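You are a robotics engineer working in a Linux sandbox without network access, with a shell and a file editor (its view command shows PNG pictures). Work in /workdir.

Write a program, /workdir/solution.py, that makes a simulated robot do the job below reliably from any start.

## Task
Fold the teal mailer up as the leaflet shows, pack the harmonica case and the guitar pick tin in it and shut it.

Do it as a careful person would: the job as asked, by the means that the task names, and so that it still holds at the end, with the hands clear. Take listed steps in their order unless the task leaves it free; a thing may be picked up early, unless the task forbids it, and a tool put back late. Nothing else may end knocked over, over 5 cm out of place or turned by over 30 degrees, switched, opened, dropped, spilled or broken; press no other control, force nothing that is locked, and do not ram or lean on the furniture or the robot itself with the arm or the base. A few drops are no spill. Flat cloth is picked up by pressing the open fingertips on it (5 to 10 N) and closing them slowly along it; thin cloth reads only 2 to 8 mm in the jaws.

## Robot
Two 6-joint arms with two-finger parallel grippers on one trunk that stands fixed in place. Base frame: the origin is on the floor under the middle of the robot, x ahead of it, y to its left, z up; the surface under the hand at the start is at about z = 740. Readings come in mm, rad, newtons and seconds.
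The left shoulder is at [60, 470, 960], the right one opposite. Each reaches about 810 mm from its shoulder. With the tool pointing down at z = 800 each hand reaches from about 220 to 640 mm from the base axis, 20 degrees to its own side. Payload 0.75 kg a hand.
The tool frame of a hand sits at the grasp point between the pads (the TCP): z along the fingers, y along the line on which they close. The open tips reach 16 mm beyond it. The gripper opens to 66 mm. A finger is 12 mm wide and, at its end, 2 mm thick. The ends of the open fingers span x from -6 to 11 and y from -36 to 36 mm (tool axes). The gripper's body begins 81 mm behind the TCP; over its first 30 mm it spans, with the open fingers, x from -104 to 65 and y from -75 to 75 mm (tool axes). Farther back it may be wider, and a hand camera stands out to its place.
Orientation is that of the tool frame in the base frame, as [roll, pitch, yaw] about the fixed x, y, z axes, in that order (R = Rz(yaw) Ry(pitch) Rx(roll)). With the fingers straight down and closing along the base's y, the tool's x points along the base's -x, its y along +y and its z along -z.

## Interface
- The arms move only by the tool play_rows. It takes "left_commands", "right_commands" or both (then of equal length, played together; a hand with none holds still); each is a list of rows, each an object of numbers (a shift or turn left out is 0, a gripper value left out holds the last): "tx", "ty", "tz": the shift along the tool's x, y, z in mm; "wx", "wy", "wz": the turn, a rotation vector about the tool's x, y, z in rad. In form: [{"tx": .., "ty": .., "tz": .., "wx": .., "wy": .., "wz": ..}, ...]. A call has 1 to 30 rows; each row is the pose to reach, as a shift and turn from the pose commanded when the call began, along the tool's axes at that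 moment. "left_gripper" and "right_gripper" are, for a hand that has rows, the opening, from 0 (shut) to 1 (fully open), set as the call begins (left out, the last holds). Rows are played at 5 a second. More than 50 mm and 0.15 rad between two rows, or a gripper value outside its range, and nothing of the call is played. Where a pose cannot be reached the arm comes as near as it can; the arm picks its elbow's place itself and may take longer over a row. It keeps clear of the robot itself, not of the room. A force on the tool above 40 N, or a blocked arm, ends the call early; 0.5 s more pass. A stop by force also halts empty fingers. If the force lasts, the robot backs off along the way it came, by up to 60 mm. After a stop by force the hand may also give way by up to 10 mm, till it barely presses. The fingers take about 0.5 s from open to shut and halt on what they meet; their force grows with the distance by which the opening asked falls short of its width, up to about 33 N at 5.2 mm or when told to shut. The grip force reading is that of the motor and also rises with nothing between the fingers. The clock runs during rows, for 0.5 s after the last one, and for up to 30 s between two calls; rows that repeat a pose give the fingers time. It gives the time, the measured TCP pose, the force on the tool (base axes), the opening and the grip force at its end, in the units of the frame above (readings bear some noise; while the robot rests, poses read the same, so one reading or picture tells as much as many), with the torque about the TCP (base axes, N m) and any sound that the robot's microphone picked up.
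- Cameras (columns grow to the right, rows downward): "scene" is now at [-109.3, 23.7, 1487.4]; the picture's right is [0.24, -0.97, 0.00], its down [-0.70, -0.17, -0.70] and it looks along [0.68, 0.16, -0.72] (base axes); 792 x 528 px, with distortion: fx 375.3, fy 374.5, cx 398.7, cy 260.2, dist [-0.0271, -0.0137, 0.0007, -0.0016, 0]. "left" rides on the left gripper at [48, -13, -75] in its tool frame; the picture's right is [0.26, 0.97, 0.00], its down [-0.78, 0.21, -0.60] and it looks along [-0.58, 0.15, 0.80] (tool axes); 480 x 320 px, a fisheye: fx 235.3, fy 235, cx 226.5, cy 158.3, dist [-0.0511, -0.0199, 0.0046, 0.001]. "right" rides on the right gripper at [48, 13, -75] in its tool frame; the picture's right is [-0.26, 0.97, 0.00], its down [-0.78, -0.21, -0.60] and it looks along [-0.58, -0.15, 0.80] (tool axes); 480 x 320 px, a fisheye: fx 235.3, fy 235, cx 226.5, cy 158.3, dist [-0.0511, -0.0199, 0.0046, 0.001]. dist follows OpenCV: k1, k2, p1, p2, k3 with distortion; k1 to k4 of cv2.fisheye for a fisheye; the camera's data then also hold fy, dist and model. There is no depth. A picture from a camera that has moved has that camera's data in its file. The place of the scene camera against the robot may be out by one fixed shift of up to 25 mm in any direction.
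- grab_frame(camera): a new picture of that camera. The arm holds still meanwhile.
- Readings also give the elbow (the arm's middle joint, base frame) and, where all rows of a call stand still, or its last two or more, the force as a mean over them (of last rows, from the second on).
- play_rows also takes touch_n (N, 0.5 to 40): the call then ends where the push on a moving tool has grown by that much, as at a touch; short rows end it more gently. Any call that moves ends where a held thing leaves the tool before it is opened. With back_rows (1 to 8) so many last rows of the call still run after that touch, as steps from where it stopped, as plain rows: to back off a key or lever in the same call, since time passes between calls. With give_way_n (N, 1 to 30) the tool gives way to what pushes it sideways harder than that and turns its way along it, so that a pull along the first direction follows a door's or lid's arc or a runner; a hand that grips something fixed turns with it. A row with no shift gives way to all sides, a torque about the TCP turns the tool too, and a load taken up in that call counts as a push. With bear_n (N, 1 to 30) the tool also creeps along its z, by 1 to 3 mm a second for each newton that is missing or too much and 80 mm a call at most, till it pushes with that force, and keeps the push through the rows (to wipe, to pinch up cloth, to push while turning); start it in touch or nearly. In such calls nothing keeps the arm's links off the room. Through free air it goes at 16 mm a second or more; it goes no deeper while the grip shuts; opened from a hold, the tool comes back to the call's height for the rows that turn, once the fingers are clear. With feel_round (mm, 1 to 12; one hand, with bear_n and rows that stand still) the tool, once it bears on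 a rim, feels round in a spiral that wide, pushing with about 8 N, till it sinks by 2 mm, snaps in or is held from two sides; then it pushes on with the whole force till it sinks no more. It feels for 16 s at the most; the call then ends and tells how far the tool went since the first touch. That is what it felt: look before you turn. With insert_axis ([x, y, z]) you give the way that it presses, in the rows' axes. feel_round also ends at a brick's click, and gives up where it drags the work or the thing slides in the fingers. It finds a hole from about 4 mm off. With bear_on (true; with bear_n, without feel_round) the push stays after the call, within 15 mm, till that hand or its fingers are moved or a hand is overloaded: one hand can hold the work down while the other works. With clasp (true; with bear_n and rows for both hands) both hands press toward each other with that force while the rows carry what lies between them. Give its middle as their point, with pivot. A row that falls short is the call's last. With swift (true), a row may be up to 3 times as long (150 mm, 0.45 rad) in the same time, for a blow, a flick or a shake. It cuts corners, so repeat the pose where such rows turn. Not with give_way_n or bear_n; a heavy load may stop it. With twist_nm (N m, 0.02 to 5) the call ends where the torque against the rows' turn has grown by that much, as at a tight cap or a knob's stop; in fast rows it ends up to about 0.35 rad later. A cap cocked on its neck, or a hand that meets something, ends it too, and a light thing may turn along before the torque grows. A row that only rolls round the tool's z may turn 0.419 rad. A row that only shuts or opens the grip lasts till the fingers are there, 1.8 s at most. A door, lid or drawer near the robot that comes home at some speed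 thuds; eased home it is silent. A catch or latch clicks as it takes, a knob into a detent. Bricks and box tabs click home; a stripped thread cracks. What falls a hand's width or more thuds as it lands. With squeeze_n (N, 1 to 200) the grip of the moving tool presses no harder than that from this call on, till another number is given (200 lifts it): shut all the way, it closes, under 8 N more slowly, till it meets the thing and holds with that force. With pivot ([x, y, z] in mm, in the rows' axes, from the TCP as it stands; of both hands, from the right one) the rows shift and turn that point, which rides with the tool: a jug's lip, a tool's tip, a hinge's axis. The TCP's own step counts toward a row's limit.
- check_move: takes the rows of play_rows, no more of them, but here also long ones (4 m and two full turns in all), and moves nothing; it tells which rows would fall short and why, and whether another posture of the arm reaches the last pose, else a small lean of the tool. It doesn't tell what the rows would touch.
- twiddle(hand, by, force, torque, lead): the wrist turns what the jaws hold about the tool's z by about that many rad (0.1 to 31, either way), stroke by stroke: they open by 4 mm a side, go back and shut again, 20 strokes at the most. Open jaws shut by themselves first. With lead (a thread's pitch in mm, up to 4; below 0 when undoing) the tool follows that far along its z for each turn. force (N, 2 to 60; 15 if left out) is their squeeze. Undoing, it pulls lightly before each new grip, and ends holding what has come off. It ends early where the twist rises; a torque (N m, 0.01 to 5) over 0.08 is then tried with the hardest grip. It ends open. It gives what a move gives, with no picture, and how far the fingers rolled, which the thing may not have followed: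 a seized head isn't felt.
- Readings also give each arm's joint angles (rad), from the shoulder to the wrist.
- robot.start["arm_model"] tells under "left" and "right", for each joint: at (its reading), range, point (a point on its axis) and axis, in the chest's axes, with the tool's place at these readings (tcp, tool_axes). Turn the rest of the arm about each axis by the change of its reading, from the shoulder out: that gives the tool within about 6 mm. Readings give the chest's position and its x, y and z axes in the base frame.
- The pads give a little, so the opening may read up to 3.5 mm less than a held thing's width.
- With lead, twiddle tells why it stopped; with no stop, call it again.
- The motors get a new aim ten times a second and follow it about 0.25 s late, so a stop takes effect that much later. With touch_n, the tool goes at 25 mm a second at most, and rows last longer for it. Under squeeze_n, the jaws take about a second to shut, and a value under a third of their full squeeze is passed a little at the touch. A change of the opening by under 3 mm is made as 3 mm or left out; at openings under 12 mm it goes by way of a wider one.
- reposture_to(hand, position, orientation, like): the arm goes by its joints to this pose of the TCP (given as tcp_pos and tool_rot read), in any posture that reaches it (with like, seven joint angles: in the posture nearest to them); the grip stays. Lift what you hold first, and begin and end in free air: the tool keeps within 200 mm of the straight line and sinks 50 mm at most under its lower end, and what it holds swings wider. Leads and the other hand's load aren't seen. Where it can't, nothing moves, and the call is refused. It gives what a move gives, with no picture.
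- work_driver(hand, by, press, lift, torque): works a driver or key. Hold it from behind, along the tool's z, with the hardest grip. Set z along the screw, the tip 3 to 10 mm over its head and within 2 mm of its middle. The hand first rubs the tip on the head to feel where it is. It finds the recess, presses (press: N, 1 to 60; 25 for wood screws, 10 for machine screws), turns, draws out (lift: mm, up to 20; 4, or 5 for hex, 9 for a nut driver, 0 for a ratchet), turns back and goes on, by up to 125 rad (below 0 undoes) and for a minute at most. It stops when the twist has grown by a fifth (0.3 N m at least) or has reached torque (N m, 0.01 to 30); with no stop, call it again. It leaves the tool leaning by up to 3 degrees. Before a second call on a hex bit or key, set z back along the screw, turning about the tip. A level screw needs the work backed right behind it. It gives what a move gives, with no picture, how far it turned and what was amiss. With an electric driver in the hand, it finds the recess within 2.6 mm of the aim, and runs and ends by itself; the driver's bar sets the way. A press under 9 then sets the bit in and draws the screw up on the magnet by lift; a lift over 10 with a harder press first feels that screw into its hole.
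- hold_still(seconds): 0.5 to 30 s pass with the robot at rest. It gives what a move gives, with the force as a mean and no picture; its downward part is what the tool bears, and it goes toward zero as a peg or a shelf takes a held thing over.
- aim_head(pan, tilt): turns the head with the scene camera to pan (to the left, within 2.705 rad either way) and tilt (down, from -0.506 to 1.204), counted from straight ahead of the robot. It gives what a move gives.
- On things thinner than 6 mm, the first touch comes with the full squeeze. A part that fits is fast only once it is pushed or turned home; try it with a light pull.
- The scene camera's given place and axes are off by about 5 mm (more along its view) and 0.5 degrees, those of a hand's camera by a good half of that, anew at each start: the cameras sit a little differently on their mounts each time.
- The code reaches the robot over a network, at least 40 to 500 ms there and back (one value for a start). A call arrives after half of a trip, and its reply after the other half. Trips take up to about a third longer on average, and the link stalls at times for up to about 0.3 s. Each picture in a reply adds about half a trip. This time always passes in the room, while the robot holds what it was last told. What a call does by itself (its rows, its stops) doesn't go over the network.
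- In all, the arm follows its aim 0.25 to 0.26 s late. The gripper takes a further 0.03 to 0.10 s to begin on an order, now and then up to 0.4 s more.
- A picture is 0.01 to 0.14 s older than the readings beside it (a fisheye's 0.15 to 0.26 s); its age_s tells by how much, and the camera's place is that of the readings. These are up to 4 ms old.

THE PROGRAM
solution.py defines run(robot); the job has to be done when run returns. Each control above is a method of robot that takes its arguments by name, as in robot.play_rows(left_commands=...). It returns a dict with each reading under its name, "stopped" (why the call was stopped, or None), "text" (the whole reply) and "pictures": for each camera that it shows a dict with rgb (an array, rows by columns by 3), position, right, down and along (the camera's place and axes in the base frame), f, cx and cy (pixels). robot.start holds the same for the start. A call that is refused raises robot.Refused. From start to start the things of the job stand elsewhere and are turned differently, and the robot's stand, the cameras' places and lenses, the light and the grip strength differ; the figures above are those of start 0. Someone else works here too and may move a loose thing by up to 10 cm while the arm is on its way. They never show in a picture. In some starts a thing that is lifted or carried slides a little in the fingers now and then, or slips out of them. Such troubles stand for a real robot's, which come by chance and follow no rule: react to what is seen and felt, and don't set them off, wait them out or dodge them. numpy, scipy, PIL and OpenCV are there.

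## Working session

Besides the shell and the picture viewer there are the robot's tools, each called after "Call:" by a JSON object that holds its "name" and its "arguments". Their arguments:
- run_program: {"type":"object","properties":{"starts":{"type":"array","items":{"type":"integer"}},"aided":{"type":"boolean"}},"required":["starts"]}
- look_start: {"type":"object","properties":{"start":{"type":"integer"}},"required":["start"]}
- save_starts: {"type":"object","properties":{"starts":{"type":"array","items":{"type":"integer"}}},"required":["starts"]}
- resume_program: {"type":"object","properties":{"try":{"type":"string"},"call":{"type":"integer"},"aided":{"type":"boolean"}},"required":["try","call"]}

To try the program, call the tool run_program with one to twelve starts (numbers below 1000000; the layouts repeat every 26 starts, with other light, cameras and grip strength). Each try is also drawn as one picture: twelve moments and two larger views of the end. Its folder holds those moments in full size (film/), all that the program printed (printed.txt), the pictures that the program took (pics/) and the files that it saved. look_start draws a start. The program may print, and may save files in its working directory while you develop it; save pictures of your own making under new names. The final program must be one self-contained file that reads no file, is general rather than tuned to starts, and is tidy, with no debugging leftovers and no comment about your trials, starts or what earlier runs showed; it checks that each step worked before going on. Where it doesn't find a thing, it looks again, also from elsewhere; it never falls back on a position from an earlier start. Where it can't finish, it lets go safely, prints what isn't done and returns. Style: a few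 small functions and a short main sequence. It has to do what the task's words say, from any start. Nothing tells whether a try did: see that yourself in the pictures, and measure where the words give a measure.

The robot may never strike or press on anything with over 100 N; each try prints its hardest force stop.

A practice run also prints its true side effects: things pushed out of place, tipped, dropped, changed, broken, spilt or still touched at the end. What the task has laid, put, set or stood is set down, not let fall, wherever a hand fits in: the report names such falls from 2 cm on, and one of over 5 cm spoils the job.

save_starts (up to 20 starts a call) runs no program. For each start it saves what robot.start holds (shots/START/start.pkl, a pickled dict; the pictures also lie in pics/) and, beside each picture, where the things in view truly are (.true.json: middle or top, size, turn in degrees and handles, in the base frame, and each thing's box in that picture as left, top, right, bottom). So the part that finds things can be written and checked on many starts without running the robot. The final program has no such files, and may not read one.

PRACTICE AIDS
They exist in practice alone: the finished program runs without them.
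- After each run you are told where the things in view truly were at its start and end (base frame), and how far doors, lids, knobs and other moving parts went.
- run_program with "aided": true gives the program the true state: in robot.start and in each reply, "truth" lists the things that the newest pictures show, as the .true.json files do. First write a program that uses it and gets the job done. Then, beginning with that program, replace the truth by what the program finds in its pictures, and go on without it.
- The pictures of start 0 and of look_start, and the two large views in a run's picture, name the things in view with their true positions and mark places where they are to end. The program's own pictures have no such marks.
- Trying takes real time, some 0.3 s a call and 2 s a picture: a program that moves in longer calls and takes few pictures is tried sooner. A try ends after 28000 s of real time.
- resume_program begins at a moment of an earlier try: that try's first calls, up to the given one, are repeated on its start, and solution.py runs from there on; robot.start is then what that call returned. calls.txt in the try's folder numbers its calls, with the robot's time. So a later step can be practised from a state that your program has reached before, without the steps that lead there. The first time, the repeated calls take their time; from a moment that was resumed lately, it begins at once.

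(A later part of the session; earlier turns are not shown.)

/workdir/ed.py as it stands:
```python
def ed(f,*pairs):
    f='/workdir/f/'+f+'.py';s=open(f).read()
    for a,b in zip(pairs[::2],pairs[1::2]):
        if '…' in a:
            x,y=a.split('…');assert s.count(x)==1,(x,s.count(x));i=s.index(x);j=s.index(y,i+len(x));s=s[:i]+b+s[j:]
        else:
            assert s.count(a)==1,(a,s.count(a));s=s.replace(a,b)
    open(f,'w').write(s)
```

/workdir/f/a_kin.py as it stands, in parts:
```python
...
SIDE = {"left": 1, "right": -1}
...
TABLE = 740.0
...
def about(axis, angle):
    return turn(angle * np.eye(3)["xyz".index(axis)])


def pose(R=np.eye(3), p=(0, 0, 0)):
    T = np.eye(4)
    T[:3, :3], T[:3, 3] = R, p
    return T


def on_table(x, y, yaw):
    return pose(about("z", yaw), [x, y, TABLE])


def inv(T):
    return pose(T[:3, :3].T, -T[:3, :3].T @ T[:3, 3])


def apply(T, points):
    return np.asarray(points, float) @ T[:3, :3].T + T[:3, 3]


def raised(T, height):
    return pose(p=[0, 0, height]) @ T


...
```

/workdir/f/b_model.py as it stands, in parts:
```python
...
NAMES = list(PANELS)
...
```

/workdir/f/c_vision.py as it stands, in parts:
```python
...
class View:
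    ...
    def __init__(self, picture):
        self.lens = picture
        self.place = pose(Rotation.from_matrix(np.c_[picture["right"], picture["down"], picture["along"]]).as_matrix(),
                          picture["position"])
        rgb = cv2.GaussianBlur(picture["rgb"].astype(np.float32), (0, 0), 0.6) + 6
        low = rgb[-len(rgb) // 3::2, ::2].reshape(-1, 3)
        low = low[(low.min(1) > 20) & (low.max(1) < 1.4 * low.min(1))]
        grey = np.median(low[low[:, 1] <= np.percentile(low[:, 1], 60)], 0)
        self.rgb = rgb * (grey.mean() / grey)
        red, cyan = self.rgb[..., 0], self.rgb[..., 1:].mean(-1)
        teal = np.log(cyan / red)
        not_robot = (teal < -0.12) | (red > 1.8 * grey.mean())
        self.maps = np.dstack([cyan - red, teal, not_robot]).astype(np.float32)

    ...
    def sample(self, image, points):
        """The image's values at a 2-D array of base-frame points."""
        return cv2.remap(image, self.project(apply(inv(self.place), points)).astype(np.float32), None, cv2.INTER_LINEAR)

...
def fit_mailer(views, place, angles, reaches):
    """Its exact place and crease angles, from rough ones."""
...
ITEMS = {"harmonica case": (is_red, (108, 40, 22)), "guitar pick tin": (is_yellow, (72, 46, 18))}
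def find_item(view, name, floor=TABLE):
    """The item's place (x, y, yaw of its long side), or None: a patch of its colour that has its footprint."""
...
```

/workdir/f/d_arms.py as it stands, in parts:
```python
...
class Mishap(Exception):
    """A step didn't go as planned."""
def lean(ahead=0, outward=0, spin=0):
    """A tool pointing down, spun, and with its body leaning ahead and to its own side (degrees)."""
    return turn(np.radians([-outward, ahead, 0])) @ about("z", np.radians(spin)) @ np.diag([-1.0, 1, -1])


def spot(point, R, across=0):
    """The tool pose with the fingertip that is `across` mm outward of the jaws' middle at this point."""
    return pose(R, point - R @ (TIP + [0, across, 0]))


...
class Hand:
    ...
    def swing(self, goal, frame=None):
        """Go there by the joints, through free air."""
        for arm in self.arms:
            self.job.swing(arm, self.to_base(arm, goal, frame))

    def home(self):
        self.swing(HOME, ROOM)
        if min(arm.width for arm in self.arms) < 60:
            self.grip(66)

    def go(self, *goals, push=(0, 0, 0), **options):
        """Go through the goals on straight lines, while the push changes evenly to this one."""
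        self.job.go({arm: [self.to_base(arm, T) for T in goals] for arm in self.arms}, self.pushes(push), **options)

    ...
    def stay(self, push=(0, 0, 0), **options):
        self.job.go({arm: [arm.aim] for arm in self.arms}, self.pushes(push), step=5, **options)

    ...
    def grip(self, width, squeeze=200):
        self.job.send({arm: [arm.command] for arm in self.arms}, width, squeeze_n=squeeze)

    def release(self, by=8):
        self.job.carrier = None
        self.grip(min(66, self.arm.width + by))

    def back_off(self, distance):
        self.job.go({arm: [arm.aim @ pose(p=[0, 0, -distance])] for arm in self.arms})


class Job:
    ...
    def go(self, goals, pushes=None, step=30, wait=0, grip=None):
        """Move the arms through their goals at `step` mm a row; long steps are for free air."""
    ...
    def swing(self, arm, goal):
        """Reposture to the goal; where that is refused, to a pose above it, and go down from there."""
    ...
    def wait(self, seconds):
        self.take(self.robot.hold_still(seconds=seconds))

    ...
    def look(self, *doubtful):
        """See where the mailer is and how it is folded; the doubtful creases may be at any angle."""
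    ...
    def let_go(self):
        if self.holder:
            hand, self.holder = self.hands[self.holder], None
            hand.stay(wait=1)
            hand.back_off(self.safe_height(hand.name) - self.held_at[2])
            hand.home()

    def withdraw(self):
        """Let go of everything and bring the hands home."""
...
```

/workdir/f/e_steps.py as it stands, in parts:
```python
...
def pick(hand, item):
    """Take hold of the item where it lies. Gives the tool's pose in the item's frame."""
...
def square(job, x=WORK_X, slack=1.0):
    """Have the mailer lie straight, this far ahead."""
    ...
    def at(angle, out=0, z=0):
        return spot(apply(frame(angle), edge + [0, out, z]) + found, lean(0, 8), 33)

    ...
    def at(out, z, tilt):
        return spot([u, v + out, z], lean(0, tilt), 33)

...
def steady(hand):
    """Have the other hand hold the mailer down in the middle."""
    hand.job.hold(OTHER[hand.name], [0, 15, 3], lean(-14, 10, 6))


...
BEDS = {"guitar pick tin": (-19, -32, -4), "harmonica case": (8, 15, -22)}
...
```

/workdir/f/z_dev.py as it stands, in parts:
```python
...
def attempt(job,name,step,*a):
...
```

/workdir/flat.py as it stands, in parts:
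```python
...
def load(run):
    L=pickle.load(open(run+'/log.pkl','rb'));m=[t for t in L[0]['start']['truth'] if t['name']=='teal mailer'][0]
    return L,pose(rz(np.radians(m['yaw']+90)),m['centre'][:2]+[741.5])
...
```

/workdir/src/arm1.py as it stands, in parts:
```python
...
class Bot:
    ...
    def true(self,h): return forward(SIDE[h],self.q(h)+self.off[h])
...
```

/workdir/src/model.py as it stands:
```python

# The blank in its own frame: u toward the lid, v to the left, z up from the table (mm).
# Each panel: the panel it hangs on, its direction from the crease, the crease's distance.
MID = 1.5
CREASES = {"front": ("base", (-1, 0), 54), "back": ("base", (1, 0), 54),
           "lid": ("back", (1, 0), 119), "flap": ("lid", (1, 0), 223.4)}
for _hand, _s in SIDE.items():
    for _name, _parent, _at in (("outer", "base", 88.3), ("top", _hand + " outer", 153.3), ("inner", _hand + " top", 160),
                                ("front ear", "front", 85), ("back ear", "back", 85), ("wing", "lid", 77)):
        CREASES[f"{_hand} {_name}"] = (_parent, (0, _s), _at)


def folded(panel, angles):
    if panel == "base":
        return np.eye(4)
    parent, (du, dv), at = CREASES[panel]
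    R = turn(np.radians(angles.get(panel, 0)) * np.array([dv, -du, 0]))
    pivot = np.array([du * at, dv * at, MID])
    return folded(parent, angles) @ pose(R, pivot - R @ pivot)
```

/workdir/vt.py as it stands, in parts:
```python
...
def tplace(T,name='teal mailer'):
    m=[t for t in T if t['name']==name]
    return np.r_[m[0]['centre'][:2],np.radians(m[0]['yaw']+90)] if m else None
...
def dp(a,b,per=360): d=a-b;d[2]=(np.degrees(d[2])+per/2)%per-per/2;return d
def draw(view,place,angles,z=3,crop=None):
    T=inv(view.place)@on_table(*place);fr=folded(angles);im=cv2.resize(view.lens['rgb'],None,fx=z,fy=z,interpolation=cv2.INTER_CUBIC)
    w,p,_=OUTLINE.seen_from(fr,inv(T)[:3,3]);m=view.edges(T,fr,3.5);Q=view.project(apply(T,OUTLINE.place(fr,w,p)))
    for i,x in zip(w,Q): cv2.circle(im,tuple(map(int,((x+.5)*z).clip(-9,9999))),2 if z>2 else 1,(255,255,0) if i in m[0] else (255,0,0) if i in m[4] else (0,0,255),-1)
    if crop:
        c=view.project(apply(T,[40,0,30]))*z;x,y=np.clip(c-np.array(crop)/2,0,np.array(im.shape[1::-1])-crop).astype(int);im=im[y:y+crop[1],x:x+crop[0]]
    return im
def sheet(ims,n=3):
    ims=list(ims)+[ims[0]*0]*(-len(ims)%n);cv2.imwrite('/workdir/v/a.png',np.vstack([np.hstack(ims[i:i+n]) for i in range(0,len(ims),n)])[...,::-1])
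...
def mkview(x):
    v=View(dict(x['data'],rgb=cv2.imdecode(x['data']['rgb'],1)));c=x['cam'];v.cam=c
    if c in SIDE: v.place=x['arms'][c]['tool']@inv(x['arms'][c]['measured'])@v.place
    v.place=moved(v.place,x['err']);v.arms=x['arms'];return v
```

```bash
cd /workdir && cat dry2.py; nproc; ./tr 046_start2 'push the pick' ; ./tr 046_start2 'pack the' 'put_in|pack'
```

```text
"dry run of the f/ build: python3 dry2.py starts... ; env ONLY=step prefix, ALL=1 also fingers"
import sys,os,numpy as np,dry
from dry import *
DEPTH=[704,612,668,668,660,660,732,660,676,660,640,700,676,660,688,712,688,700,636,712,700,712,648,660,628,664]
for n in map(int,sys.argv[1:]):
    g={'__name__':'x'};exec(compile(open('/workdir/solution.py').read(),'sol','exec'),g);m=Mock(n);Mock.rep={};Mock.last={};G=g['DEV']
    g['JOINT_STIFFNESS']*=1e6;g['TRACE']=('-',);g['MISHAPS']=0
    class P:
        @property
        def ang(s): return dict(G['job'].angles,**G.get('ang',{}))
    m.proxy=P();m.B=lambda:G['job'].frame
    T={t['name']:np.r_[t['centre'][:2],np.radians(t['yaw']+90)] for t in m.r['truth'] if 'yaw' in t and 'centre' in t}
    class V: place=np.eye(4)
    g['Job'].view=lambda s,c:V();g['search_mailer']=lambda *a:T['teal mailer'];g['support']=lambda *a:np.array([200,0])
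    g['fit_robot']=lambda s,sh,p:(p,dict.fromkeys(SIDE,np.zeros(6)),dict.fromkeys(['scene',*SIDE],np.zeros(6)))
    g['Job'].look=lambda j,*d:j.angles.update({'lid':-37,d[0]:68} if len(d)==1 and d[0].endswith('wing') else {'lid':-40,'back':84} if len(d)==1 and d[0].endswith('back ear') else {'back':89} if j.angles['left inner']==90 else {});g['free_depth']=lambda v:DEPTH[n];g['find_item']=lambda v,k,*a:T[k];m.check_move=lambda **k:dict(text='')
    if 'packed' in g: g['packed']=lambda job,k:np.linalg.norm(T[k][:2]-job.place[:2])<70
    old=m.play_rows;held={};where={}
    def play(**a):
        r=old(**a);r['time_s']=m.n
        for h,(k,v) in zip(SIDE,g['ITEMS'].items()):
            if h+'_gripper' in a:
                if a[h+'_gripper']==0:
                    if a.get('squeeze_n')==12: r['heard']='click '*4
                    if 15<a.get('squeeze_n',200)<25: held[h]=m.T[h][:2,3]-T[k][:2]
                    r[h+'_width']=m.r[h+'_width']=v[1][1] if h in held else 3
                elif h in held: T[k]=np.r_[m.T[h][:2,3]-held.pop(h),T[k][2]]
        return r
    m.play_rows=play;g['pickle']=type('p',(),{'dump':lambda *a:0});g['open']=lambda *a:0;m.grab_frame=lambda camera:dict(pictures=m.start['pictures'])
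    g['run'](m);W={e['t']:e for e in g['LOG'] if e['kind']=='move'}
    print('== start',n,m.n,'calls',m.rows,'rows',*[e['text'][-300:] for e in g['LOG'] if e['kind']=='note'])
    for k,v in m.rep.items():
        o={}
        for d,c in v:
            if c in W and W[c]['step'].startswith(tuple(os.environ.get('ONLY','').split(','))): o[W[c]['where']]=min(d,o.get(W[c]['where'],d))
        if o and (os.environ.get('PANELS') or '/' not in k) and 'sing' not in k: print('  ',k+':',' '.join('%s(%g)'%(a,round(b,2 if abs(b)<1 else 0)) for a,b in o.items()))
2
== 046_start2 t=805
 760 look_inside:2 r -11,35,105 lag 1,0,0 F -5,6,-0 w66.0 [-0,2,0] 
 760 look_inside:3 [-0,2,0] 
 762 push_forward:5 r -10,35,105 lag 0,-0,-0 F -4,6,0 w0.0 [-0,2,0] 
 764 push_forward:6 r 38,30,37 lag -1,-1,0 F 1,1,2 w0.0 [-0,2,0] 
 766 push_forward:7 r 16,28,16 lag -4,1,-4 F 4,-5,-2 w0.0 [-0,2,0] 
 768 push_forward:8 r 11,30,103 lag 1,-1,-1 F 1,-1,-2 w0.0 [-0,2,0] 
 769 look_inside:2 r -10,35,105 lag -0,0,-0 F -3,5,-0 w0.0 [-0,2,0] 
 771 look_inside:3 r -9,35,105 lag -1,-0,-0 F 0,-0,0 w65.8 [-0,2,0] 
 774 push_forward:10 r -83,223,140 lag -1,0,-0 F 3,-1,-2 w65.8 [-0,2,0] 
 774 push pick tin forward 413 -2 -0 e-1,-2,-0 | 
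 !! 805 MISHAP pack the harmonica case: Mishap("the harmonica case isn't seen in the mailer")
== 046_start2 t=805
 721 pack:1 l 1,13,3 lag -0,1,1 F -3,2,6 w0.0
 722 pack:1 l -25,31,107 lag -1,2,-2 F 3,-5,-2 w0.0
 724 pack:1 l -83,226,142 lag -1,1,-2 F 4,-1,-1 w0.0
 726 pack:1 l -83,226,141 lag -1,0,-1 F 2,-1,-2 w65.7
 732 pack:3 r -81,224,141 lag -1,-0,-1 F 4,-1,-1 w65.8 [1,2,0] 
 742 put_in:5 r -27,252,34 lag 1,0,0 F -2,1,1 w45.1 [1,2,0] 
 742 pack pick tin 413 -2 -1 e-1,-2,-1 | 
 747 put_in:7 r 4,32,38 lag -1,-0,-0 F 0,-1,2 w45.1
 748 put_in:9 r 3,31,12 lag 0,1,1 F 0,-1,2 w45.1
 750 put_in:10 r 4,31,12 lag -0,1,1 F -0,0,1 w53.1
 751 put_in:11 r -3,30,101 lag 0,1,1 F 0,-1,-2 w53.1
 756 pack:7 r -81,225,140 lag -0,-1,-0 F 4,-1,-2 w66.0 [1,2,1] 
 756 pack pick tin 414 -2 -0 e0,-2,-0 | 
 782 pack:3 l -83,226,142 lag -1,1,-2 F 2,-1,-2 w65.7 [1,2,0] 
 793 put_in:5 l -8,234,45 lag 0,1,-1 F -2,2,0 w39.4 [1,2,0] 
 793 pack harmonica case 412 -2 -0 e-2,-2,-0 | 
 798 put_in:7 l 16,15,47 lag 1,-0,0 F -3,5,-0 w39.4 [2,2,0] 
 800 put_in:9 l 26,6,38 lag -3,8,-16 F -7,7,15 w39.6 [2,2,0] 
 801 put_in:10 l 25,8,29 lag -2,6,-7 F -1,-1,5 w47.5 [3,2,0] 
 802 put_in:11 l -11,12,106 lag 0,2,-0 F 3,-5,-3 w47.6 [3,2,0] 
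 !! 805 MISHAP pack the harmonica case: Mishap("the harmonica case isn't seen in the mailer")
```

View /workdir/start0/pics/000_scene.png

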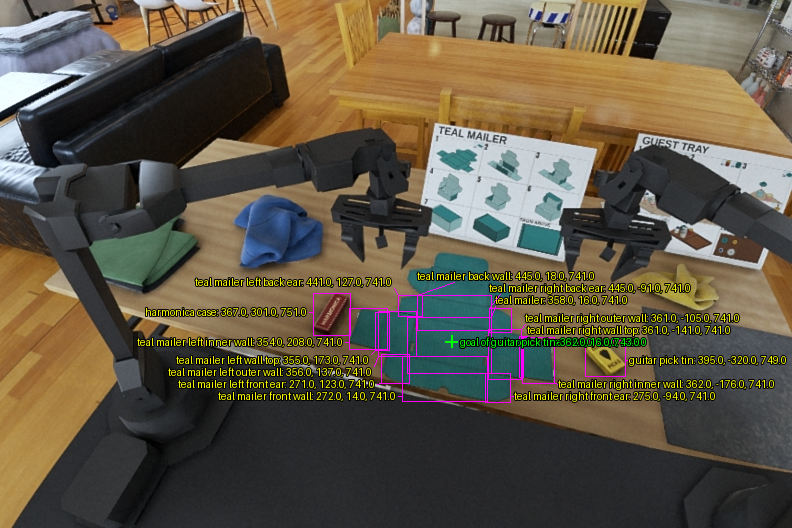

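```bash
cd /workdir && cat dry.py; python3 - <<'E'
import json
t=json.load(open(sorted(__import__('glob').glob('shots/0/pics/*scene*.true.json'))[0]))
for x in t if isinstance(t,list) else t['things']:
    if 'wall' not in x['name'] and 'ear' not in x['name']: print(x)
E
```

```text
"kinematic dry run of solution.py: joint limits, wrist singularity, table / plate / other-arm clearance"
import pickle,sys,json,os,numpy as np
from scipy.spatial import cKDTree
exec(open('/workdir/src/kin.py').read())
a=open('/workdir/src/arm2.py').read();exec(a[a.index('def droop'):a.index('class Bot')])
def boxpts(x,y,z,n=4): return np.array([(a,b,c) for a in np.linspace(*x,n) for b in np.linspace(*y,n) for c in np.linspace(*z,n)])
BODY=np.vstack([boxpts((-27,18),(-75,75),(-78,-97),6),boxpts((-104,-35),(-25,25),(-96,-132)),boxpts((20,62),(-25,25),(-73,-92),3),boxpts((-30,30),(-30,30),(-100,-230),4)])
def fingers(w): return np.array([(x,s*(w/2+y),z) for s in(1,-1) for z,xs,t in((-10,(-14,15),14),(-45,(-32,25),30),(-70,(-32,25),30)) for x in xs for y in(0,t)])
exec(open('/workdir/src/model.py').read())
import cv2
def rect(u0,u1,v0,v1): return [(u0,v0),(u1,v0),(u1,v1),(u0,v1)]
POLY={'base':rect(-54,54,-88,88),'front':rect(-118,-54,-85,85),'back':rect(54,119,-85,85),'lid':rect(119,223.4,-77,77),'flap':rect(223.4,282,-72,72)}
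for _h,_s in SIDE.items():
    ear=[(57.5,85),(57.5,134),(101.5,134),(115.3,110),(116.5,85)]
    for n,p in (('outer',rect(-55.5,55.5,88.3,153.3)),('top',rect(-52,52,153.3,160)),('inner',rect(-51,51,160,225)),('back ear',ear),('front ear',[(-u,v) for u,v in ear]),('wing',[(123,77),(124.5,86),(141,112),(166,132),(199.5,132),(218,77)])): POLY[_h+' '+n]=[(u,v*_s) for u,v in p]
def sdist(poly,P):
    A=np.array(poly,float);E=np.roll(A,-1,0)-A;N=np.c_[E[:,1],-E[:,0]];N/=np.linalg.norm(N,axis=1)[:,None];N*=np.sign(((A-A.mean(0))*N).sum(1))[:,None]
    d=((P[:,None,:2]-A)*N).sum(2).max(1);z=np.abs(P[:,2]-1.5)-1.5
    return np.where((d>0)&(z>0),np.hypot(d,z),np.maximum(d,z))
def dense(x,y,z,d=4): return np.stack(np.meshgrid(*[np.linspace(*r,int(abs(r[1]-r[0])/d)+2) for r in(x,y,z)]),-1).reshape(-1,3)
import functools
@functools.lru_cache(200)
def parts(h,w):
    s=SIDE[h];o={'rail':dense((-27,18),(-75,75),(-78,-97)),'d405':dense((-104,-35),(-22,22),(-96,-132),5),'cam':dense((25,60),(-s*28,s*2),(-73,-90)),'body':dense((-30,30),(-30,30),(-100,-230),7)}
    for f in(1,-1):
        P=[]
        for z in np.arange(6,-71,-3.):
            P.append(dense((np.interp(-z,[-16,45],[-3,-32]),np.interp(-z,[-16,45],[9,25])),(f*w/2,f*(w/2+np.interp(-z,[-16,45],[2,30]))),(z,z),4)[::2])
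        o['f+' if f==s else 'f-']=np.vstack(P)
    return o
class Mock:
    proxy=None;last={};rep={};marks=[]
    def panels(s,h,t,w):
        if s.proxy is None: return
        A=s.proxy.ang;a={k:s.last.get(k,0)*(1-t)+v*t for k,v in A.items()};T=inv(s.B())@forward(SIDE[h],s.a[h]);key=(h,round(s.r[h+'_width']))
        if key not in s.cache: s.cache[key]=parts(*key)
        for n,poly in POLY.items():
            M=inv(folded(n,a))@T
            for k,P in s.cache[key].items():
                if sdist(poly,apply(M,P.mean(0)[None]))[0]>100: continue
                d=sdist(poly,apply(M,P)).min();name='%s %s/%s'%(h[0],k,n.replace('left','l').replace('right','r'))
                if d<(0 if k[0]=='f' else 5) and not(k[0]=='f' and (n=='base' or s.a[h] is not None and forward(SIDE[h],s.a[h])[2,3]<755)): w.setdefault(name,[]).append((round(d),round(t,1)))
    cache={}
    def B(s):
        m=[t for t in s.r['truth'] if t['name']=='teal mailer'][0]
        if s.proxy is not None and 'moved' in s.proxy.__dict__:
            B=s.proxy.__dict__.pop('moved');m['centre']=[B[0,3],B[1,3],741];m['yaw']=np.degrees(np.arctan2(B[1,0],B[0,0]))-90
        return pose(rz(np.radians(m['yaw']+90)),list(m['centre'][:2])+[740])
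    class Refused(Exception): pass
    def __init__(s,n):
        s.start=pickle.load(open('/workdir/shots/%d/start.pkl'%n,'rb'));s.r={k:v for k,v in s.start.items() if k!='pictures'}
        s.r['truth']=s.start['truth']=json.load(open('/workdir/shots/%d/pics/000_scene.true.json'%n))['things'];s.n=0
        s.T={h:pose(Rot.from_euler('xyz',s.r[h+'_tool_rot']).as_matrix(),s.r[h+'_tcp_pos']) for h in SIDE}
        s.q={h:np.delete(s.r[h+'_joint angles'],2) for h in SIDE};s.rows=0;s.a=dict(s.q)
    def pts(s,h):
        T,sh,el,wr=forward(SIDE[h],s.a[h],True);return np.vstack([apply(T,np.vstack([BODY,fingers(s.r[h+'_width'])]))])
    def play_rows(s,**a):
        pw={};s.n+=1;T0=dict(s.T);hs=[h for h in SIDE if h+'_commands' in a];w={}
        def note(k,v,lim):
            if v<lim: w[k]=round(min(w.get(k,v),v),2)
        for h in hs:
            if h+'_gripper' in a: s.r[h+'_width']=66*a[h+'_gripper']
        for i in range(len(a[hs[0]+'_commands'])):
            s.rows+=1
            for h in hs:
                r=a[h+'_commands'][i];T=T0[h]@pose(turn([r.get(k,0) for k in('wx','wy','wz')]),[r.get(k,0) for k in('tx','ty','tz')])
                D=inv(s.T[h])@T;assert 'q' in r or np.linalg.norm(D[:3,3])<50 and np.linalg.norm(rotvec(D[:3,:3]))<.15,('row too long',s.n,i,h)
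                q=r['q'] if 'q' in r else inverse(SIDE[h],T,s.q[h]);note(h[0]+' jump',-np.abs(q-s.q[h]).max(),-.3);s.q[h]=q;s.T[h]=T;sg,bd=droop(SIDE[h],q);s.a[h]=np.clip(s.a[h],q+sg-bd,q+sg+bd)
                note(h[0]+' limit%d'%np.minimum(q-Q_LOW,Q_HIGH-q).argmin(),np.minimum(q-Q_LOW,Q_HIGH-q).min(),.12);note(h[0]+' sing',abs(q[4])+('q' in r),.12);note(h[0]+' elbow',q[2]-UPPER_BEND,.45)
                P=s.pts(h);note(h[0]+' table',P[:,2].min()-740,6);m=P[:,0]<195
                if m.any(): note(h[0]+' plate',P[m,2].min()-833,10)
            for h in SIDE: s.panels(h,(i+1)/len(a[hs[0]+'_commands']),pw)
            if cKDTree(s.pts('left')).query(s.pts('right'))[0].min()<60:
                PP={h:{k:apply(forward(SIDE[h],s.a[h]),P[::3]) for k,P in parts(h,s.r[h+'_width']).items()} for h in SIDE}
                for k,P in PP['left'].items():
                    tr=cKDTree(P)
                    for k2,Q in PP['right'].items(): note('hands %s-%s'%(k,k2),tr.query(Q,distance_upper_bound=30)[0].min(),28)
        if s.proxy: s.last=dict(s.proxy.ang)
        for k,v in pw.items():
            if os.environ.get('ALL') or k[2]!='f': s.rep.setdefault(k,[]).append((min(v)[0],s.n))
        for k,v in w.items(): s.rep.setdefault(k,[]).append((v,s.n))
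        if os.environ.get('V'): print('   [call %d]'%s.n,{k:float(v) for k,v in w.items()},*[h[0]+str(s.q[h].round(1)) for h in hs])
        for h in hs:
            T=forward(SIDE[h],s.a[h]);s.r[h+'_tcp_pos']=list(T[:3,3]);s.r[h+'_tool_rot']=list(Rot.from_matrix(T[:3,:3]).as_euler('xyz'));s.r[h+'_joint angles']=list(np.insert(s.a[h],2,0))
        return dict(s.r,stopped=None,text='time_s')
    def hold_still(s,seconds): s.n+=1;return dict(s.r,stopped=None,text='time_s')
    def reposture_to(s,hand,position,orientation,like=None):
        T=pose(Rot.from_euler('xyz',orientation).as_matrix(),position);a=s.q[hand];c=inverse(SIDE[hand],T,np.delete(like,2));rows=[];n=max(2,int(np.abs(c-a).max()/.04),int(np.linalg.norm(T[:3,3]-s.T[hand][:3,3])/20))
        for i in range(n):
            D=inv(s.T[hand])@forward(SIDE[hand],a+(c-a)*(i+1)/n);rows.append(dict(zip(('tx','ty','tz','wx','wy','wz'),np.r_[D[:3,3],rotvec(D[:3,:3])]),q=a+(c-a)*(i+1)/n))
        return s.play_rows(**{hand+'_commands':rows})
    def aim_head(s,**k): s.n+=1;return dict(s.r,stopped=None,text='time_s')
    def grab_frame(s,camera): s.n+=1;s.B();return dict(pictures=s.start['pictures'],truth=s.r['truth'])
if __name__=='__main__':
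    g={'__name__':'x'};exec(open('/workdir/solution.py').read(),g);g['dump']=lambda:0
    if not os.environ.get('V'): g['print']=lambda *a,**k:(Mock.marks.append('%s:%d'%(a[0].strip().replace(' ','_'),m.n)) if a[1:2]==('',) else 0)
    m=Mock(int(sys.argv[1]) if len(sys.argv)>1 else 0);g['STIFF']=g['STIFF']*1e6
    try: g['run'](m)
    finally:
        for k,v in m.rep.items():
            c=[n for _,n in v];r=[];
            for n in c:
                if r and n-r[-1][1]<=3: r[-1][1]=n
                else: r.append([n,n])
            print('REP %s:'%k,' '.join('%d-%d(%g)'%(*x,min(d for d,n in v if x[0]<=n<=x[1])) for x in r))
        print('REP marks',' '.join(m.marks))
    print('ok',m.n,'calls',m.rows,'rows')
{'name': 'teal mailer', 'centre': [358.0, 16.0, 741.0], 'size': [176.0, 108.0, 3.0], 'yaw': -89.0, 'tilt': 0, 'foot_top_z': [740.0, 743.0], 'box': [407, 317, 491, 373]}
{'name': 'harmonica case', 'centre': [367.0, 301.0, 751.0], 'size': [40.0, 108.0, 22.0], 'yaw': -97.0, 'tilt': 0, 'foot_top_z': [740.0, 762.0], 'box': [313, 293, 350, 335]}
{'name': 'teal mailer inside', 'top': [362.0, 16.0, 743.0], 'size': [132.0, 81.0], 'yaw': -89.0}
{'name': 'guitar pick tin', 'centre': [395.0, -320.0, 749.0], 'size': [46.0, 72.0, 18.0], 'yaw': -50.0, 'tilt': 0, 'foot_top_z': [740.0, 758.0], 'box': [585, 340, 625, 376]}
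```

```bash
cd /workdir && cat > t7.py <<'E'
from vt import *
L=pickle.load(open('/workdir/runs/%s/log.pkl'%sys.argv[1],'rb'));ims=[]
for i,e in enumerate(L):
    if e['kind']=='pic' and e['cam']!='scene' and any(x['kind']=='move' and x['where'].startswith('look_inside') for x in L[i-2:i]):
        v=mkview(e);ims.append(draw(v,e['place'],e['angles'],z=1));B=on_table(*e['place']);tp=tplace(e['truth'])
        p2=fit_mailer([v],e['place'],e['angles'],(8,6,4,3))[0]
        print(e['t'],e['cam'],'est-true',None if tp is None else dp(e['place'],tp),'refit-est',dp(p2,e['place']),end=' ')
        for k in ITEMS:
            p=find_item(v,k,TABLE+3);t=tplace(e['truth'],k)
            print(k[:4],None if p is None else apply(inv(B),[*p[:2],740])[:2],None if t is None else apply(inv(B),[*t[:2],740])[:2],end=' ')
        print()
sheet(ims)
E
python3 t7.py 046_start2; cp v/a.png v/b.png; python3 t7.py 045_start5;python3 t7.py 045_start12
```

```text
729.0 right est-true [-1.3 -2.1 -0.3] refit-est [-3.7  2.3  0.2] harm None [-79.1 430.7] guit None [ -71.3 -425.3] 
753.2 right est-true [-1.  -1.9 -0.5] refit-est [-4.1  2.   0.4] harm None [-81.1 430.1] guit [  1.7 -29.1] [  6.2 -29.1] 
760.4 right est-true [ 0.1 -2.2 -0.2] refit-est [-4.9  2.6  0. ] harm [-81.1 409.3] [-79.3 430.9] guit [  0.9 -28.8] [  4.9 -28.8] 
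771.1 right est-true [ 0.1 -2.2 -0.2] refit-est [-5.2  2.4 -0.1] harm [-78.6 412.6] [-79.3 430.9] guit [-12.3 -28.4] [ -8.1 -28.9] 
778.5 left est-true [-0.9 -1.9 -0.1] refit-est [-5.8 -2.   0.1] harm None [-78.1 430.7] guit [-13.1 -33.2] [ -7.1 -29.1] 
805.0 left est-true [-2.5 -1.9 -0.1] refit-est [-4.1 -2.  -0.2] harm None [30.5 10.9] guit [-17.8 -31.1] [-10.4 -27.1] 
806.6 right est-true [-8.3 -7.2 -2.6] refit-est [6.7 8.2 1.7] harm None [-124.1  409.1] guit None [  8.3 -31.1] 
719.8 right est-true [-5.9 -1.1 -0.8] refit-est [4.4 5.2 0.3] harm None [-97.6 423.5] guit None [  7.5 -38.5] 
```

View /workdir/v/b.png

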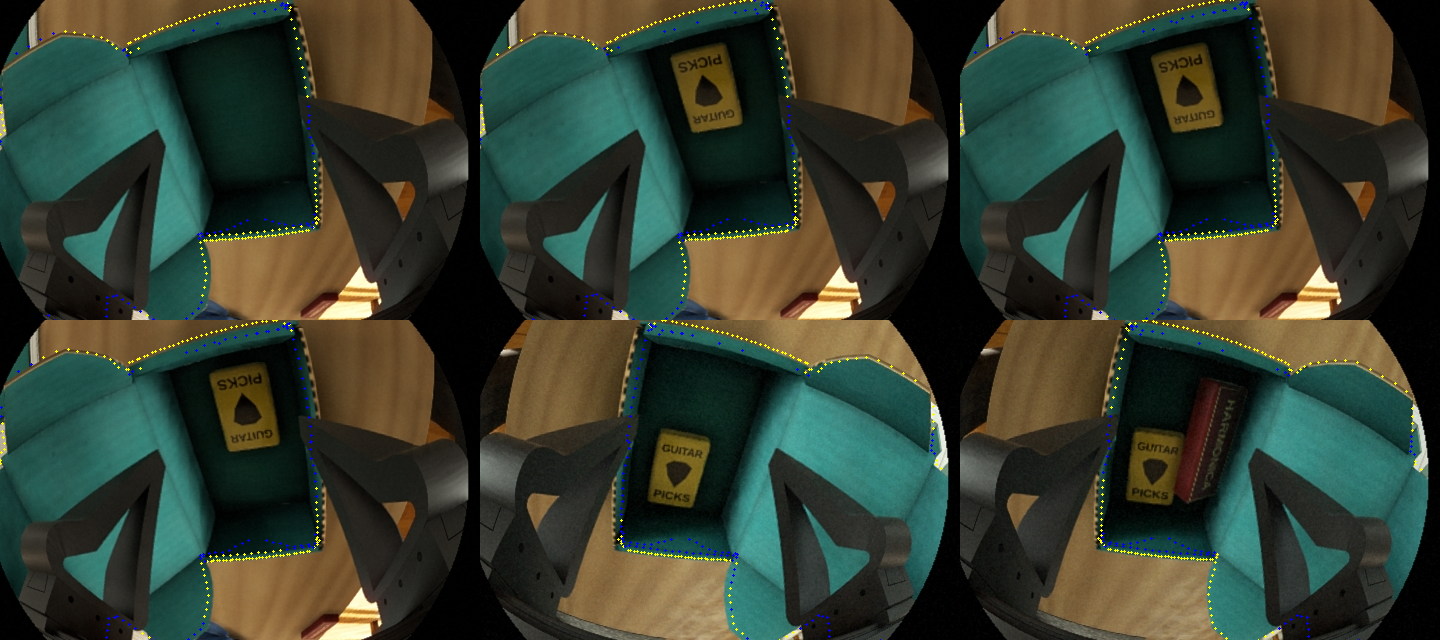

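```bash
cd /workdir
python3 - <<'E'
from ed import ed
ed('e_steps',
'''        hands.go(at(89, 11, 5, 10), step=6, wait=4, grip=0)
…    for name in SIDE:
        job.angles = with_side''','''        hands.go(at(89, 14, 5, 10), step=6, wait=4, grip=0)
        for hand in job.hands.values():
            if hand.arm.width > 13:  # its tabs stick on the base: rock the inner finger up
                hand.go(at(89, 12, 14, 20), at(89, 14, 5, 10), step=2, wait=2)
        hands.grip(0, squeeze=12)
        hands.go(at(88, 8, 3, 10), push=[0, 0, -10], step=2, wait=4)
        hands.grip(0, squeeze=6)
        job.wait(2)
        hands.stay(wait=2)
        if job.clicks >= 4:
            break
''',
'''BEDS = {…def tuck_wings''','''BEDS = {"guitar pick tin": (-19, -32, -4), "harmonica case": (11, 12, -22)}


def look_inside(hand, item):
    """The u of the item's front and rear edges in the mailer and the v of its middle, or None."""
    job = hand.job
    hand.swing(spot([-10, 35, 105], lean(-5, -8, -90)))
    hand.grip(66)
    view = job.view(hand.name)
    job.place = fit_mailer([view], job.place, job.angles, (9, 6, 4, 3))[0]
    return find_packed(view, item, job.frame)


def find_inside(hand, item):
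    extent = look_inside(hand, item)
    if extent is None:
        raise Mishap(f"the {item} isn't seen in the mailer")
    return extent


def put_in(hand, item):
    job, arm, (u, v, tilt), width = hand.job, hand.arm, BEDS[item], ITEMS[item][1][1]
    held = pick(hand, item)
    bed = pose(about("y", np.radians(tilt)), [u, v, 5]) @ pose(p=[width / 2, 0, 0])
    T = max((bed @ pose(about("z", yaw)) @ held for yaw in (np.pi / 2, -np.pi / 2)), key=lambda T: arm.s * T[1, 0])
    job.go({arm: [raised(arm.aim, 20), job.frame @ pose(p=[-30, 220 * arm.s, 22]) @ T]}, step=20)
    job.look()
    job.go({arm: [job.frame @ pose(p=by) @ T for by in ([-30, 200 * arm.s, 80], [-30, 0, 80], [tilt, 0, 70], [0, 0, 28])]}, step=20)
    job.go({arm: [job.frame @ T]}, step=7)
    hand.release()
    hand.back_off(90)


def pack(hand, item):
    hand.job.let_go()
    if look_inside(hand, item) is None:
        hand.home()
        put_in(hand, item)
        find_inside(hand, item)
    hand.home()
    hand.job.look()


def push_forward(hand, item):
    """Push the item toward the front wall, leaving room for the tuck flap."""
    front, rear, v = find_inside(hand, item)
    end = rear + 6
    for _ in range(3):
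        if front > -41:
            end -= front + 43.5
            behind = spot([min(42, rear + 13), hand.arm.s * v, 12], lean(-18, 0, -90))
            ahead = spot([end, hand.arm.s * v, 12], lean(-5, 0, -90))
            hand.grip(0)
            hand.go(raised(behind, 80), raised(behind, 25))
            hand.go(behind, step=6)
            hand.go(ahead, push=[-1.5, 0, -1], step=5, wait=1)
            hand.go(pose(p=[6, 0, 12]) @ ahead, pose(p=[-12, 0, 90]) @ ahead, step=19)
            front, rear, v = find_inside(hand, item)
    hand.home()
    hand.job.look()
    if front > -38:
        raise Mishap(f"the {item} doesn't slide forward")


''',
'''    job.carrier, held = hand.name, inv(on_table(*place)) @ arm.tool''','''    job.carrier, job.picked_at, held = hand.name, T, inv(on_table(*place)) @ arm.tool''',
'''    square(job, slack=1.5)
    steady(hand)
''','''    if job.angles[ear] >= 85:
        return
    square(job, slack=1.5)
    steady(hand)
''')
ed('c_vision','''def free_depth''','''def find_packed(view, name, frame):
    """How far the item's colour spreads in the folded mailer (least u, greatest u, middle v), or None."""
    coloured, (length, width, height) = ITEMS[name]
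    cells = np.dstack(np.meshgrid(np.arange(-52, 53), np.arange(-78, 79), 3 + height))
    mask = coloured(*np.moveaxis(view.sample(view.rgb, apply(frame, cells)), -1, 0)).astype(np.uint8)
    u, v, _ = cells[cv2.medianBlur(mask, 7) > 0].T
    return (*np.percentile(u, [1, 99]), np.median(v)) if len(u) > 0.2 * length * width else None


def free_depth''')
ed('d_arms','self.holder = self.held_at = self.carrier = None','self.holder = self.held_at = self.carrier = self.picked_at = None',
'''        """Let go of everything and bring the hands home."""
''','''        """Put back what is carried, let go of everything and bring the hands home."""
        if self.carrier and self.arms[self.carrier].width > 15:
            arm = self.arms[self.carrier]
            self.go({arm: [raised(arm.aim, max(0, TABLE + 115 - arm.aim[2, 3])), raised(self.picked_at, 85), raised(self.picked_at, 2)]},
                    step=15)
''')
ed('g_main','''            if tries and step is not survey:
                job.look(*NAMES[1:])
''','''            if tries:
                job.withdraw()
            if tries and step is not survey:
                job.look(*NAMES[1:])
''','''            job.withdraw()
    return False''','''    return False''','''        plan.pop(0)
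''','''        plan.pop(0)
    attempt(job, "let go", job.withdraw)
''')
E
cat > t7.py <<'E'
from vt import *
ims=[]
for r in sys.argv[1:]:
  L=pickle.load(open('/workdir/runs/%s/log.pkl'%r,'rb'))
  for i,e in enumerate(L):
    if e['kind']=='pic' and e['cam']!='scene' and any(x['kind']=='move' and x['where'].startswith('look_inside') for x in L[i-2:i]):
        v=mkview(e);tp=tplace(e['truth']) if e['truth'] else None
        p2=fit_mailer([v],e['place'],e['angles'],(9,6,4,3))[0];ims.append(draw(v,p2,e['angles'],z=1))
        print(r,e['t'],e['cam'][0],*(['est',dp(e['place'],tp),'refit',dp(p2,tp)] if tp is not None else []),end=' ')
        for k in ITEMS:
            p=find_packed(v,k,on_table(*p2));t=tplace(e['truth'],k) if tp is not None else None;t=None if t is None else apply(inv(on_table(*tp)),[*t[:2],740])[:2];w=ITEMS[k][1][1]/2
            if p or t is not None and abs(t[1])<90: print(k[:4],p and np.array(p),t is not None and np.array([t[0]-w,t[0]+w,t[1]]),end=' ')
        print()
sheet(ims)
E
python3 t7.py 046_start2; ./build "MISHAPS=2"; PANELS=1 ALL=1 ONLY="pack,push,tuck,press" python3 dry2.py 2
```

```text
046_start2 729.0 r est [-1.3 -2.1 -0.3] refit [-5.   0.2 -0.1] 
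046_start2 753.2 r est [-1.  -1.9 -0.5] refit [-5.1  0.1 -0.1] guit [-17.  29. -33.] [-18.  28. -31.] 
046_start2 760.4 r est [ 0.1 -2.2 -0.2] refit [-4.8  0.4 -0.1] guit [-17.  29. -34.] [-18.  28. -31.] 
046_start2 771.1 r est [ 0.1 -2.2 -0.2] refit [-5.1  0.2 -0.2] guit [-30.  16. -32.] [-31.  15. -31.] 
046_start2 778.5 l est [-0.9 -1.9 -0.1] refit [-6.7 -3.9 -0. ] guit [-31.  16. -30.] [-31.  15. -31.] 
046_start2 805.0 l est [-2.5 -1.9 -0.1] refit [-6.6 -3.9 -0.3] harm [ 6. 31.  7.] [ 8. 48.  9.] guit [-36.    9.6 -30. ] [-36.  10. -29.] 
== start 2 341 calls 4029 rows MISHAP pack the pick tin: AttributeError("'V' object has no attribute 'edges'")
```

```bash
cd /workdir && python3 - <<'E'
from vt import *
L=pickle.load(open('/workdir/runs/046_start2/log.pkl','rb'))
e=[e for e in L if e['kind']=='pic' and e['cam']=='left'][-1];v=mkview(e)
np.set_printoptions(precision=2)
for y in(90,150):
  for x in range(170,290,8):
    r,g,b=v.rgb[y-3:y+4,x].mean(0);print((x,int(r),round(r/g,2),round(g/b,2)),end=' ')
  print()
E
sed -i "s/    if 'packed' in g:.*/    g['fit_mailer']=lambda v,p,a,r:(p,a);seen=[]\n    def fp(v,k,B):\n        if np.linalg.norm(T[k][:2]-B[:2,3])<70: seen.append(k);return (-19,27,-32) if len(seen)<3 else (-43,3,-32)\n    g['find_packed']=fp/" dry2.py;  PANELS=1 ALL=1 ONLY="pack,push,tuck,press" python3 dry2.py 2 | sed 's/np.float32//g'
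```

```text
(170, 10, np.float32(0.47), np.float32(1.11)) (178, 11, np.float32(0.47), np.float32(1.11)) (186, 11, np.float32(0.44), np.float32(1.11)) (194, 11, np.float32(0.45), np.float32(1.11)) (202, 12, np.float32(0.48), np.float32(1.14)) (210, 11, np.float32(0.46), np.float32(1.11)) (218, 11, np.float32(0.49), np.float32(1.14)) (226, 8, np.float32(0.61), np.float32(1.1)) (234, 41, np.float32(2.27), np.float32(1.16)) (242, 59, np.float32(2.31), np.float32(1.09)) (250, 73, np.float32(2.46), np.float32(0.99)) (258, 38, np.float32(1.47), np.float32(1.02)) (266, 52, np.float32(1.0), np.float32(1.2)) (274, 22, np.float32(1.07), np.float32(1.06)) (282, 15, np.float32(0.8), np.float32(1.02)) 
(170, 80, np.float32(1.18), np.float32(2.39)) (178, 103, np.float32(1.23), np.float32(2.78)) (186, 34, np.float32(1.16), np.float32(1.45)) (194, 37, np.float32(1.16), np.float32(1.2)) (202, 35, np.float32(1.17), np.float32(1.39)) (210, 89, np.float32(1.25), np.float32(2.78)) (218, 61, np.float32(1.77), np.float32(1.59)) (226, 75, np.float32(2.33), np.float32(1.0)) (234, 77, np.float32(2.48), np.float32(1.02)) (242, 42, np.float32(1.59), np.float32(0.96)) (250, 53, np.float32(1.03), np.float32(1.21)) (258, 20, np.float32(1.1), np.float32(0.99)) (266, 16, np.float32(0.51), np.float32(0.94)) (274, 34, np.float32(0.47), np.float32(0.92)) (282, 50, np.float32(0.45), np.float32(0.92)) 
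The mailer is packed and shut.
== start 2 434 calls 5072 rows
   l f+/lid: tuck_flap:14(-1) tuck_flap:16(-1) press_lid:5(-1) press_lid:6(-1) press_lid:9(-1)
   l f+/l wing: tuck_wings:20(-1)
   r f+/r wing: tuck_wings:20(-1)
   l f+/flap: drive_flap:10(-1) drive_flap:13(0) drive_flap:17(0) tuck_flap:14(-1) tuck_flap:16(-1) tuck_flap:18(-1) press_lid:5(-1) press_lid:6(-1)
   l f-/flap: drive_flap:10(-1) drive_flap:13(-1) drive_flap:17(-1) tuck_flap:14(-1) tuck_flap:16(-1) tuck_flap:18(-1) press_lid:5(-1) press_lid:6(-1) press_lid:9(-1)
   l f-/lid: press_lid:5(-1) press_lid:6(0) press_lid:9(-1)
   l f-/l wing: tuck_wings:20(-1) tuck_wings:23(-1)
   r f-/r wing: tuck_wings:20(-1) tuck_wings:23(-1)
   r f+/lid: tuck_flap:9(-1) tuck_flap:11(-1) tuck_flap:12(-1) tuck_flap:14(-1) tuck_flap:16(-1) tuck_flap:18(-1)
```

```bash
cd /workdir && python3 - <<'E'
from ed import ed
ed('c_vision','''    u, v, _ = cells[cv2.medianBlur(mask, 7) > 0].T
''','''    for patch in cv2.findContours(cv2.morphologyEx(mask, cv2.MORPH_CLOSE, np.ones((3, 3))),
                                  cv2.RETR_EXTERNAL, cv2.CHAIN_APPROX_SIMPLE)[0]:
        cv2.fillPoly(mask, [cv2.convexHull(patch)], 1)
    u, v, _ = cells[cv2.medianBlur(mask, 7) > 0].T
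''')
E
python3 t7.py 046_start2; ./build "MISHAPS=2;TRACE=('fold the side','pack','push','tuck','press')"; for s in 0 4 7 13 17 22; do python3 dry2.py $s | cut -c1-200; done
```

```text
< truncated: earlier output is in /tmp/bash_jobs.1000/0352d1bb4e88/stdout >
] guit [-31.  17. -31.] [-31.  15. -31.] 
046_start2 778.5 l est [-0.9 -1.9 -0.1] refit [-6.7 -3.9 -0. ] guit [-31.  16. -29.] [-31.  15. -31.] 
046_start2 805.0 l est [-2.5 -1.9 -0.1] refit [-6.6 -3.9 -0.3] harm [ 6. 32.  6.] [ 8. 48.  9.] guit [-36.  11. -28.] [-36.  10. -29.] 
The mailer is packed and shut.
== start 0 424 calls 4982 rows
   l table: get_under:10(5) raise_wall:13(4) raise_wall:15(2) fold_ear:18(4) fold_ear:19(4) fold_ear:21(3) fold_ear:23(5) fold_ear:24(5) fold_ear:25(6)
   l jump: get_under:8(-0.33) fold_sides:13(-0.35) fold_sides:33(-0.34)
   hands f+-rail: bend:14(25) bend:17(26)
   hands f--rail: bend:14(20) bend:17(21)
   r table: fold_ear:17(1) fold_ear:18(0.69) fold_ear:19(0.69) fold_ear:21(-0.66) fold_ear:23(4) fold_ear:24(4) fold_ear:25(5) fold_ear:31(6) fold_ear:32(6) get_under:10(5)
   r jump: fold_sides:13(-0.35) fold_sides:33(-0.34)
   hands rail-rail: fold_sides:16(26) fold_sides:22(26) fold_sides:23(26) fold_sides:25(26) fold_sides:30(26) fold_sides:31(27)
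The mailer is packed and shut.
== start 4 434 calls 5018 rows
   hands rail-d405: flick:17(24)
   l table: get_under:10(5) raise_wall:13(4) raise_wall:15(2) fold_ear:18(4) fold_ear:19(4) fold_ear:21(3) fold_ear:23(5) fold_ear:24(5) fold_ear:25(6)
   l jump: get_under:8(-0.32) fold_sides:13(-0.34) fold_sides:33(-0.34)
   hands f+-rail: bend:14(25) bend:17(25)
   hands f--rail: bend:14(20) bend:17(21)
   r table: fold_ear:17(1) fold_ear:18(0.69) fold_ear:19(0.69) fold_ear:21(-0.67) fold_ear:23(4) fold_ear:24(4) fold_ear:25(5) fold_ear:31(6) fold_ear:32(6) get_under:10(5)
   r jump: fold_sides:13(-0.34) fold_sides:33(-0.34)
   hands rail-rail: fold_sides:16(26) fold_sides:22(26) fold_sides:23(26) fold_sides:25(26) fold_sides:30(26) fold_sides:31(27)
The mailer is packed and shut.
== start 7 434 calls 5034 rows
   hands rail-d405: flick:17(24)
   l table: get_under:10(5) raise_wall:13(4) raise_wall:15(2) fold_ear:18(4) fold_ear:19(4) fold_ear:21(3) fold_ear:23(5) fold_ear:24(5) fold_ear:25(6)
   l jump: get_under:8(-0.32) fold_sides:13(-0.34) fold_sides:33(-0.34)
   hands f+-rail: bend:14(25) bend:17(25)
   hands f--rail: bend:14(20) bend:17(21)
   r table: fold_ear:17(1) fold_ear:18(0.69) fold_ear:19(0.69) fold_ear:21(-0.67) fold_ear:23(4) fold_ear:24(4) fold_ear:25(5) fold_ear:31(6) fold_ear:32(6) get_under:10(5)
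   r jump: fold_sides:13(-0.34) fold_sides:33(-0.34)
   hands rail-rail: fold_sides:16(26) fold_sides:22(26) fold_sides:23(26) fold_sides:25(26) fold_sides:30(26) fold_sides:31(27)
The mailer is packed and shut.
== start 13 434 calls 5050 rows
   hands rail-d405: flick:17(24)
   l table: get_under:10(5) raise_wall:13(4) raise_wall:15(2) fold_ear:18(4) fold_ear:19(4) fold_ear:21(3) fold_ear:23(5) fold_ear:24(5) fold_ear:25(6)
   l jump: get_under:8(-0.32) fold_sides:13(-0.34) fold_sides:33(-0.34)
   hands f+-rail: bend:14(25) bend:17(25)
   hands f--rail: bend:14(20) bend:17(21)
   r table: fold_ear:17(1) fold_ear:18(0.69) fold_ear:19(0.69) fold_ear:21(-0.67) fold_ear:23(4) fold_ear:24(4) fold_ear:25(5) fold_ear:31(6) fold_ear:32(6) get_under:10(5)
   r jump: fold_sides:13(-0.34) fold_sides:33(-0.34)
   hands rail-rail: fold_sides:16(26) fold_sides:22(26) fold_sides:23(26) fold_sides:25(26) fold_sides:30(26) fold_sides:31(27)
The mailer is packed and shut.
== start 17 424 calls 4983 rows
   l table: get_under:10(5) raise_wall:13(4) raise_wall:15(2) fold_ear:18(4) fold_ear:19(4) fold_ear:21(3) fold_ear:23(5) fold_ear:24(5) fold_ear:25(6)
   l jump: get_under:8(-0.33) fold_sides:13(-0.35) fold_sides:33(-0.35)
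   hands f+-rail: bend:14(25) bend:17(26)
   hands f--rail: bend:14(20) bend:17(21)
   r table: fold_ear:17(1) fold_ear:18(0.7) fold_ear:19(0.7) fold_ear:21(-0.66) fold_ear:23(4) fold_ear:24(4) fold_ear:25(5) fold_ear:31(6) fold_ear:32(6) get_under:10(5)
   r jump: fold_sides:13(-0.35) fold_sides:33(-0.35)
   hands rail-rail: fold_sides:16(26) fold_sides:22(26) fold_sides:23(26) fold_sides:25(26) fold_sides:30(26) fold_sides:31(27)
Still running in the background as job /tmp/bash_jobs.1000/0352d1bb4e88 (pid 5134).
```

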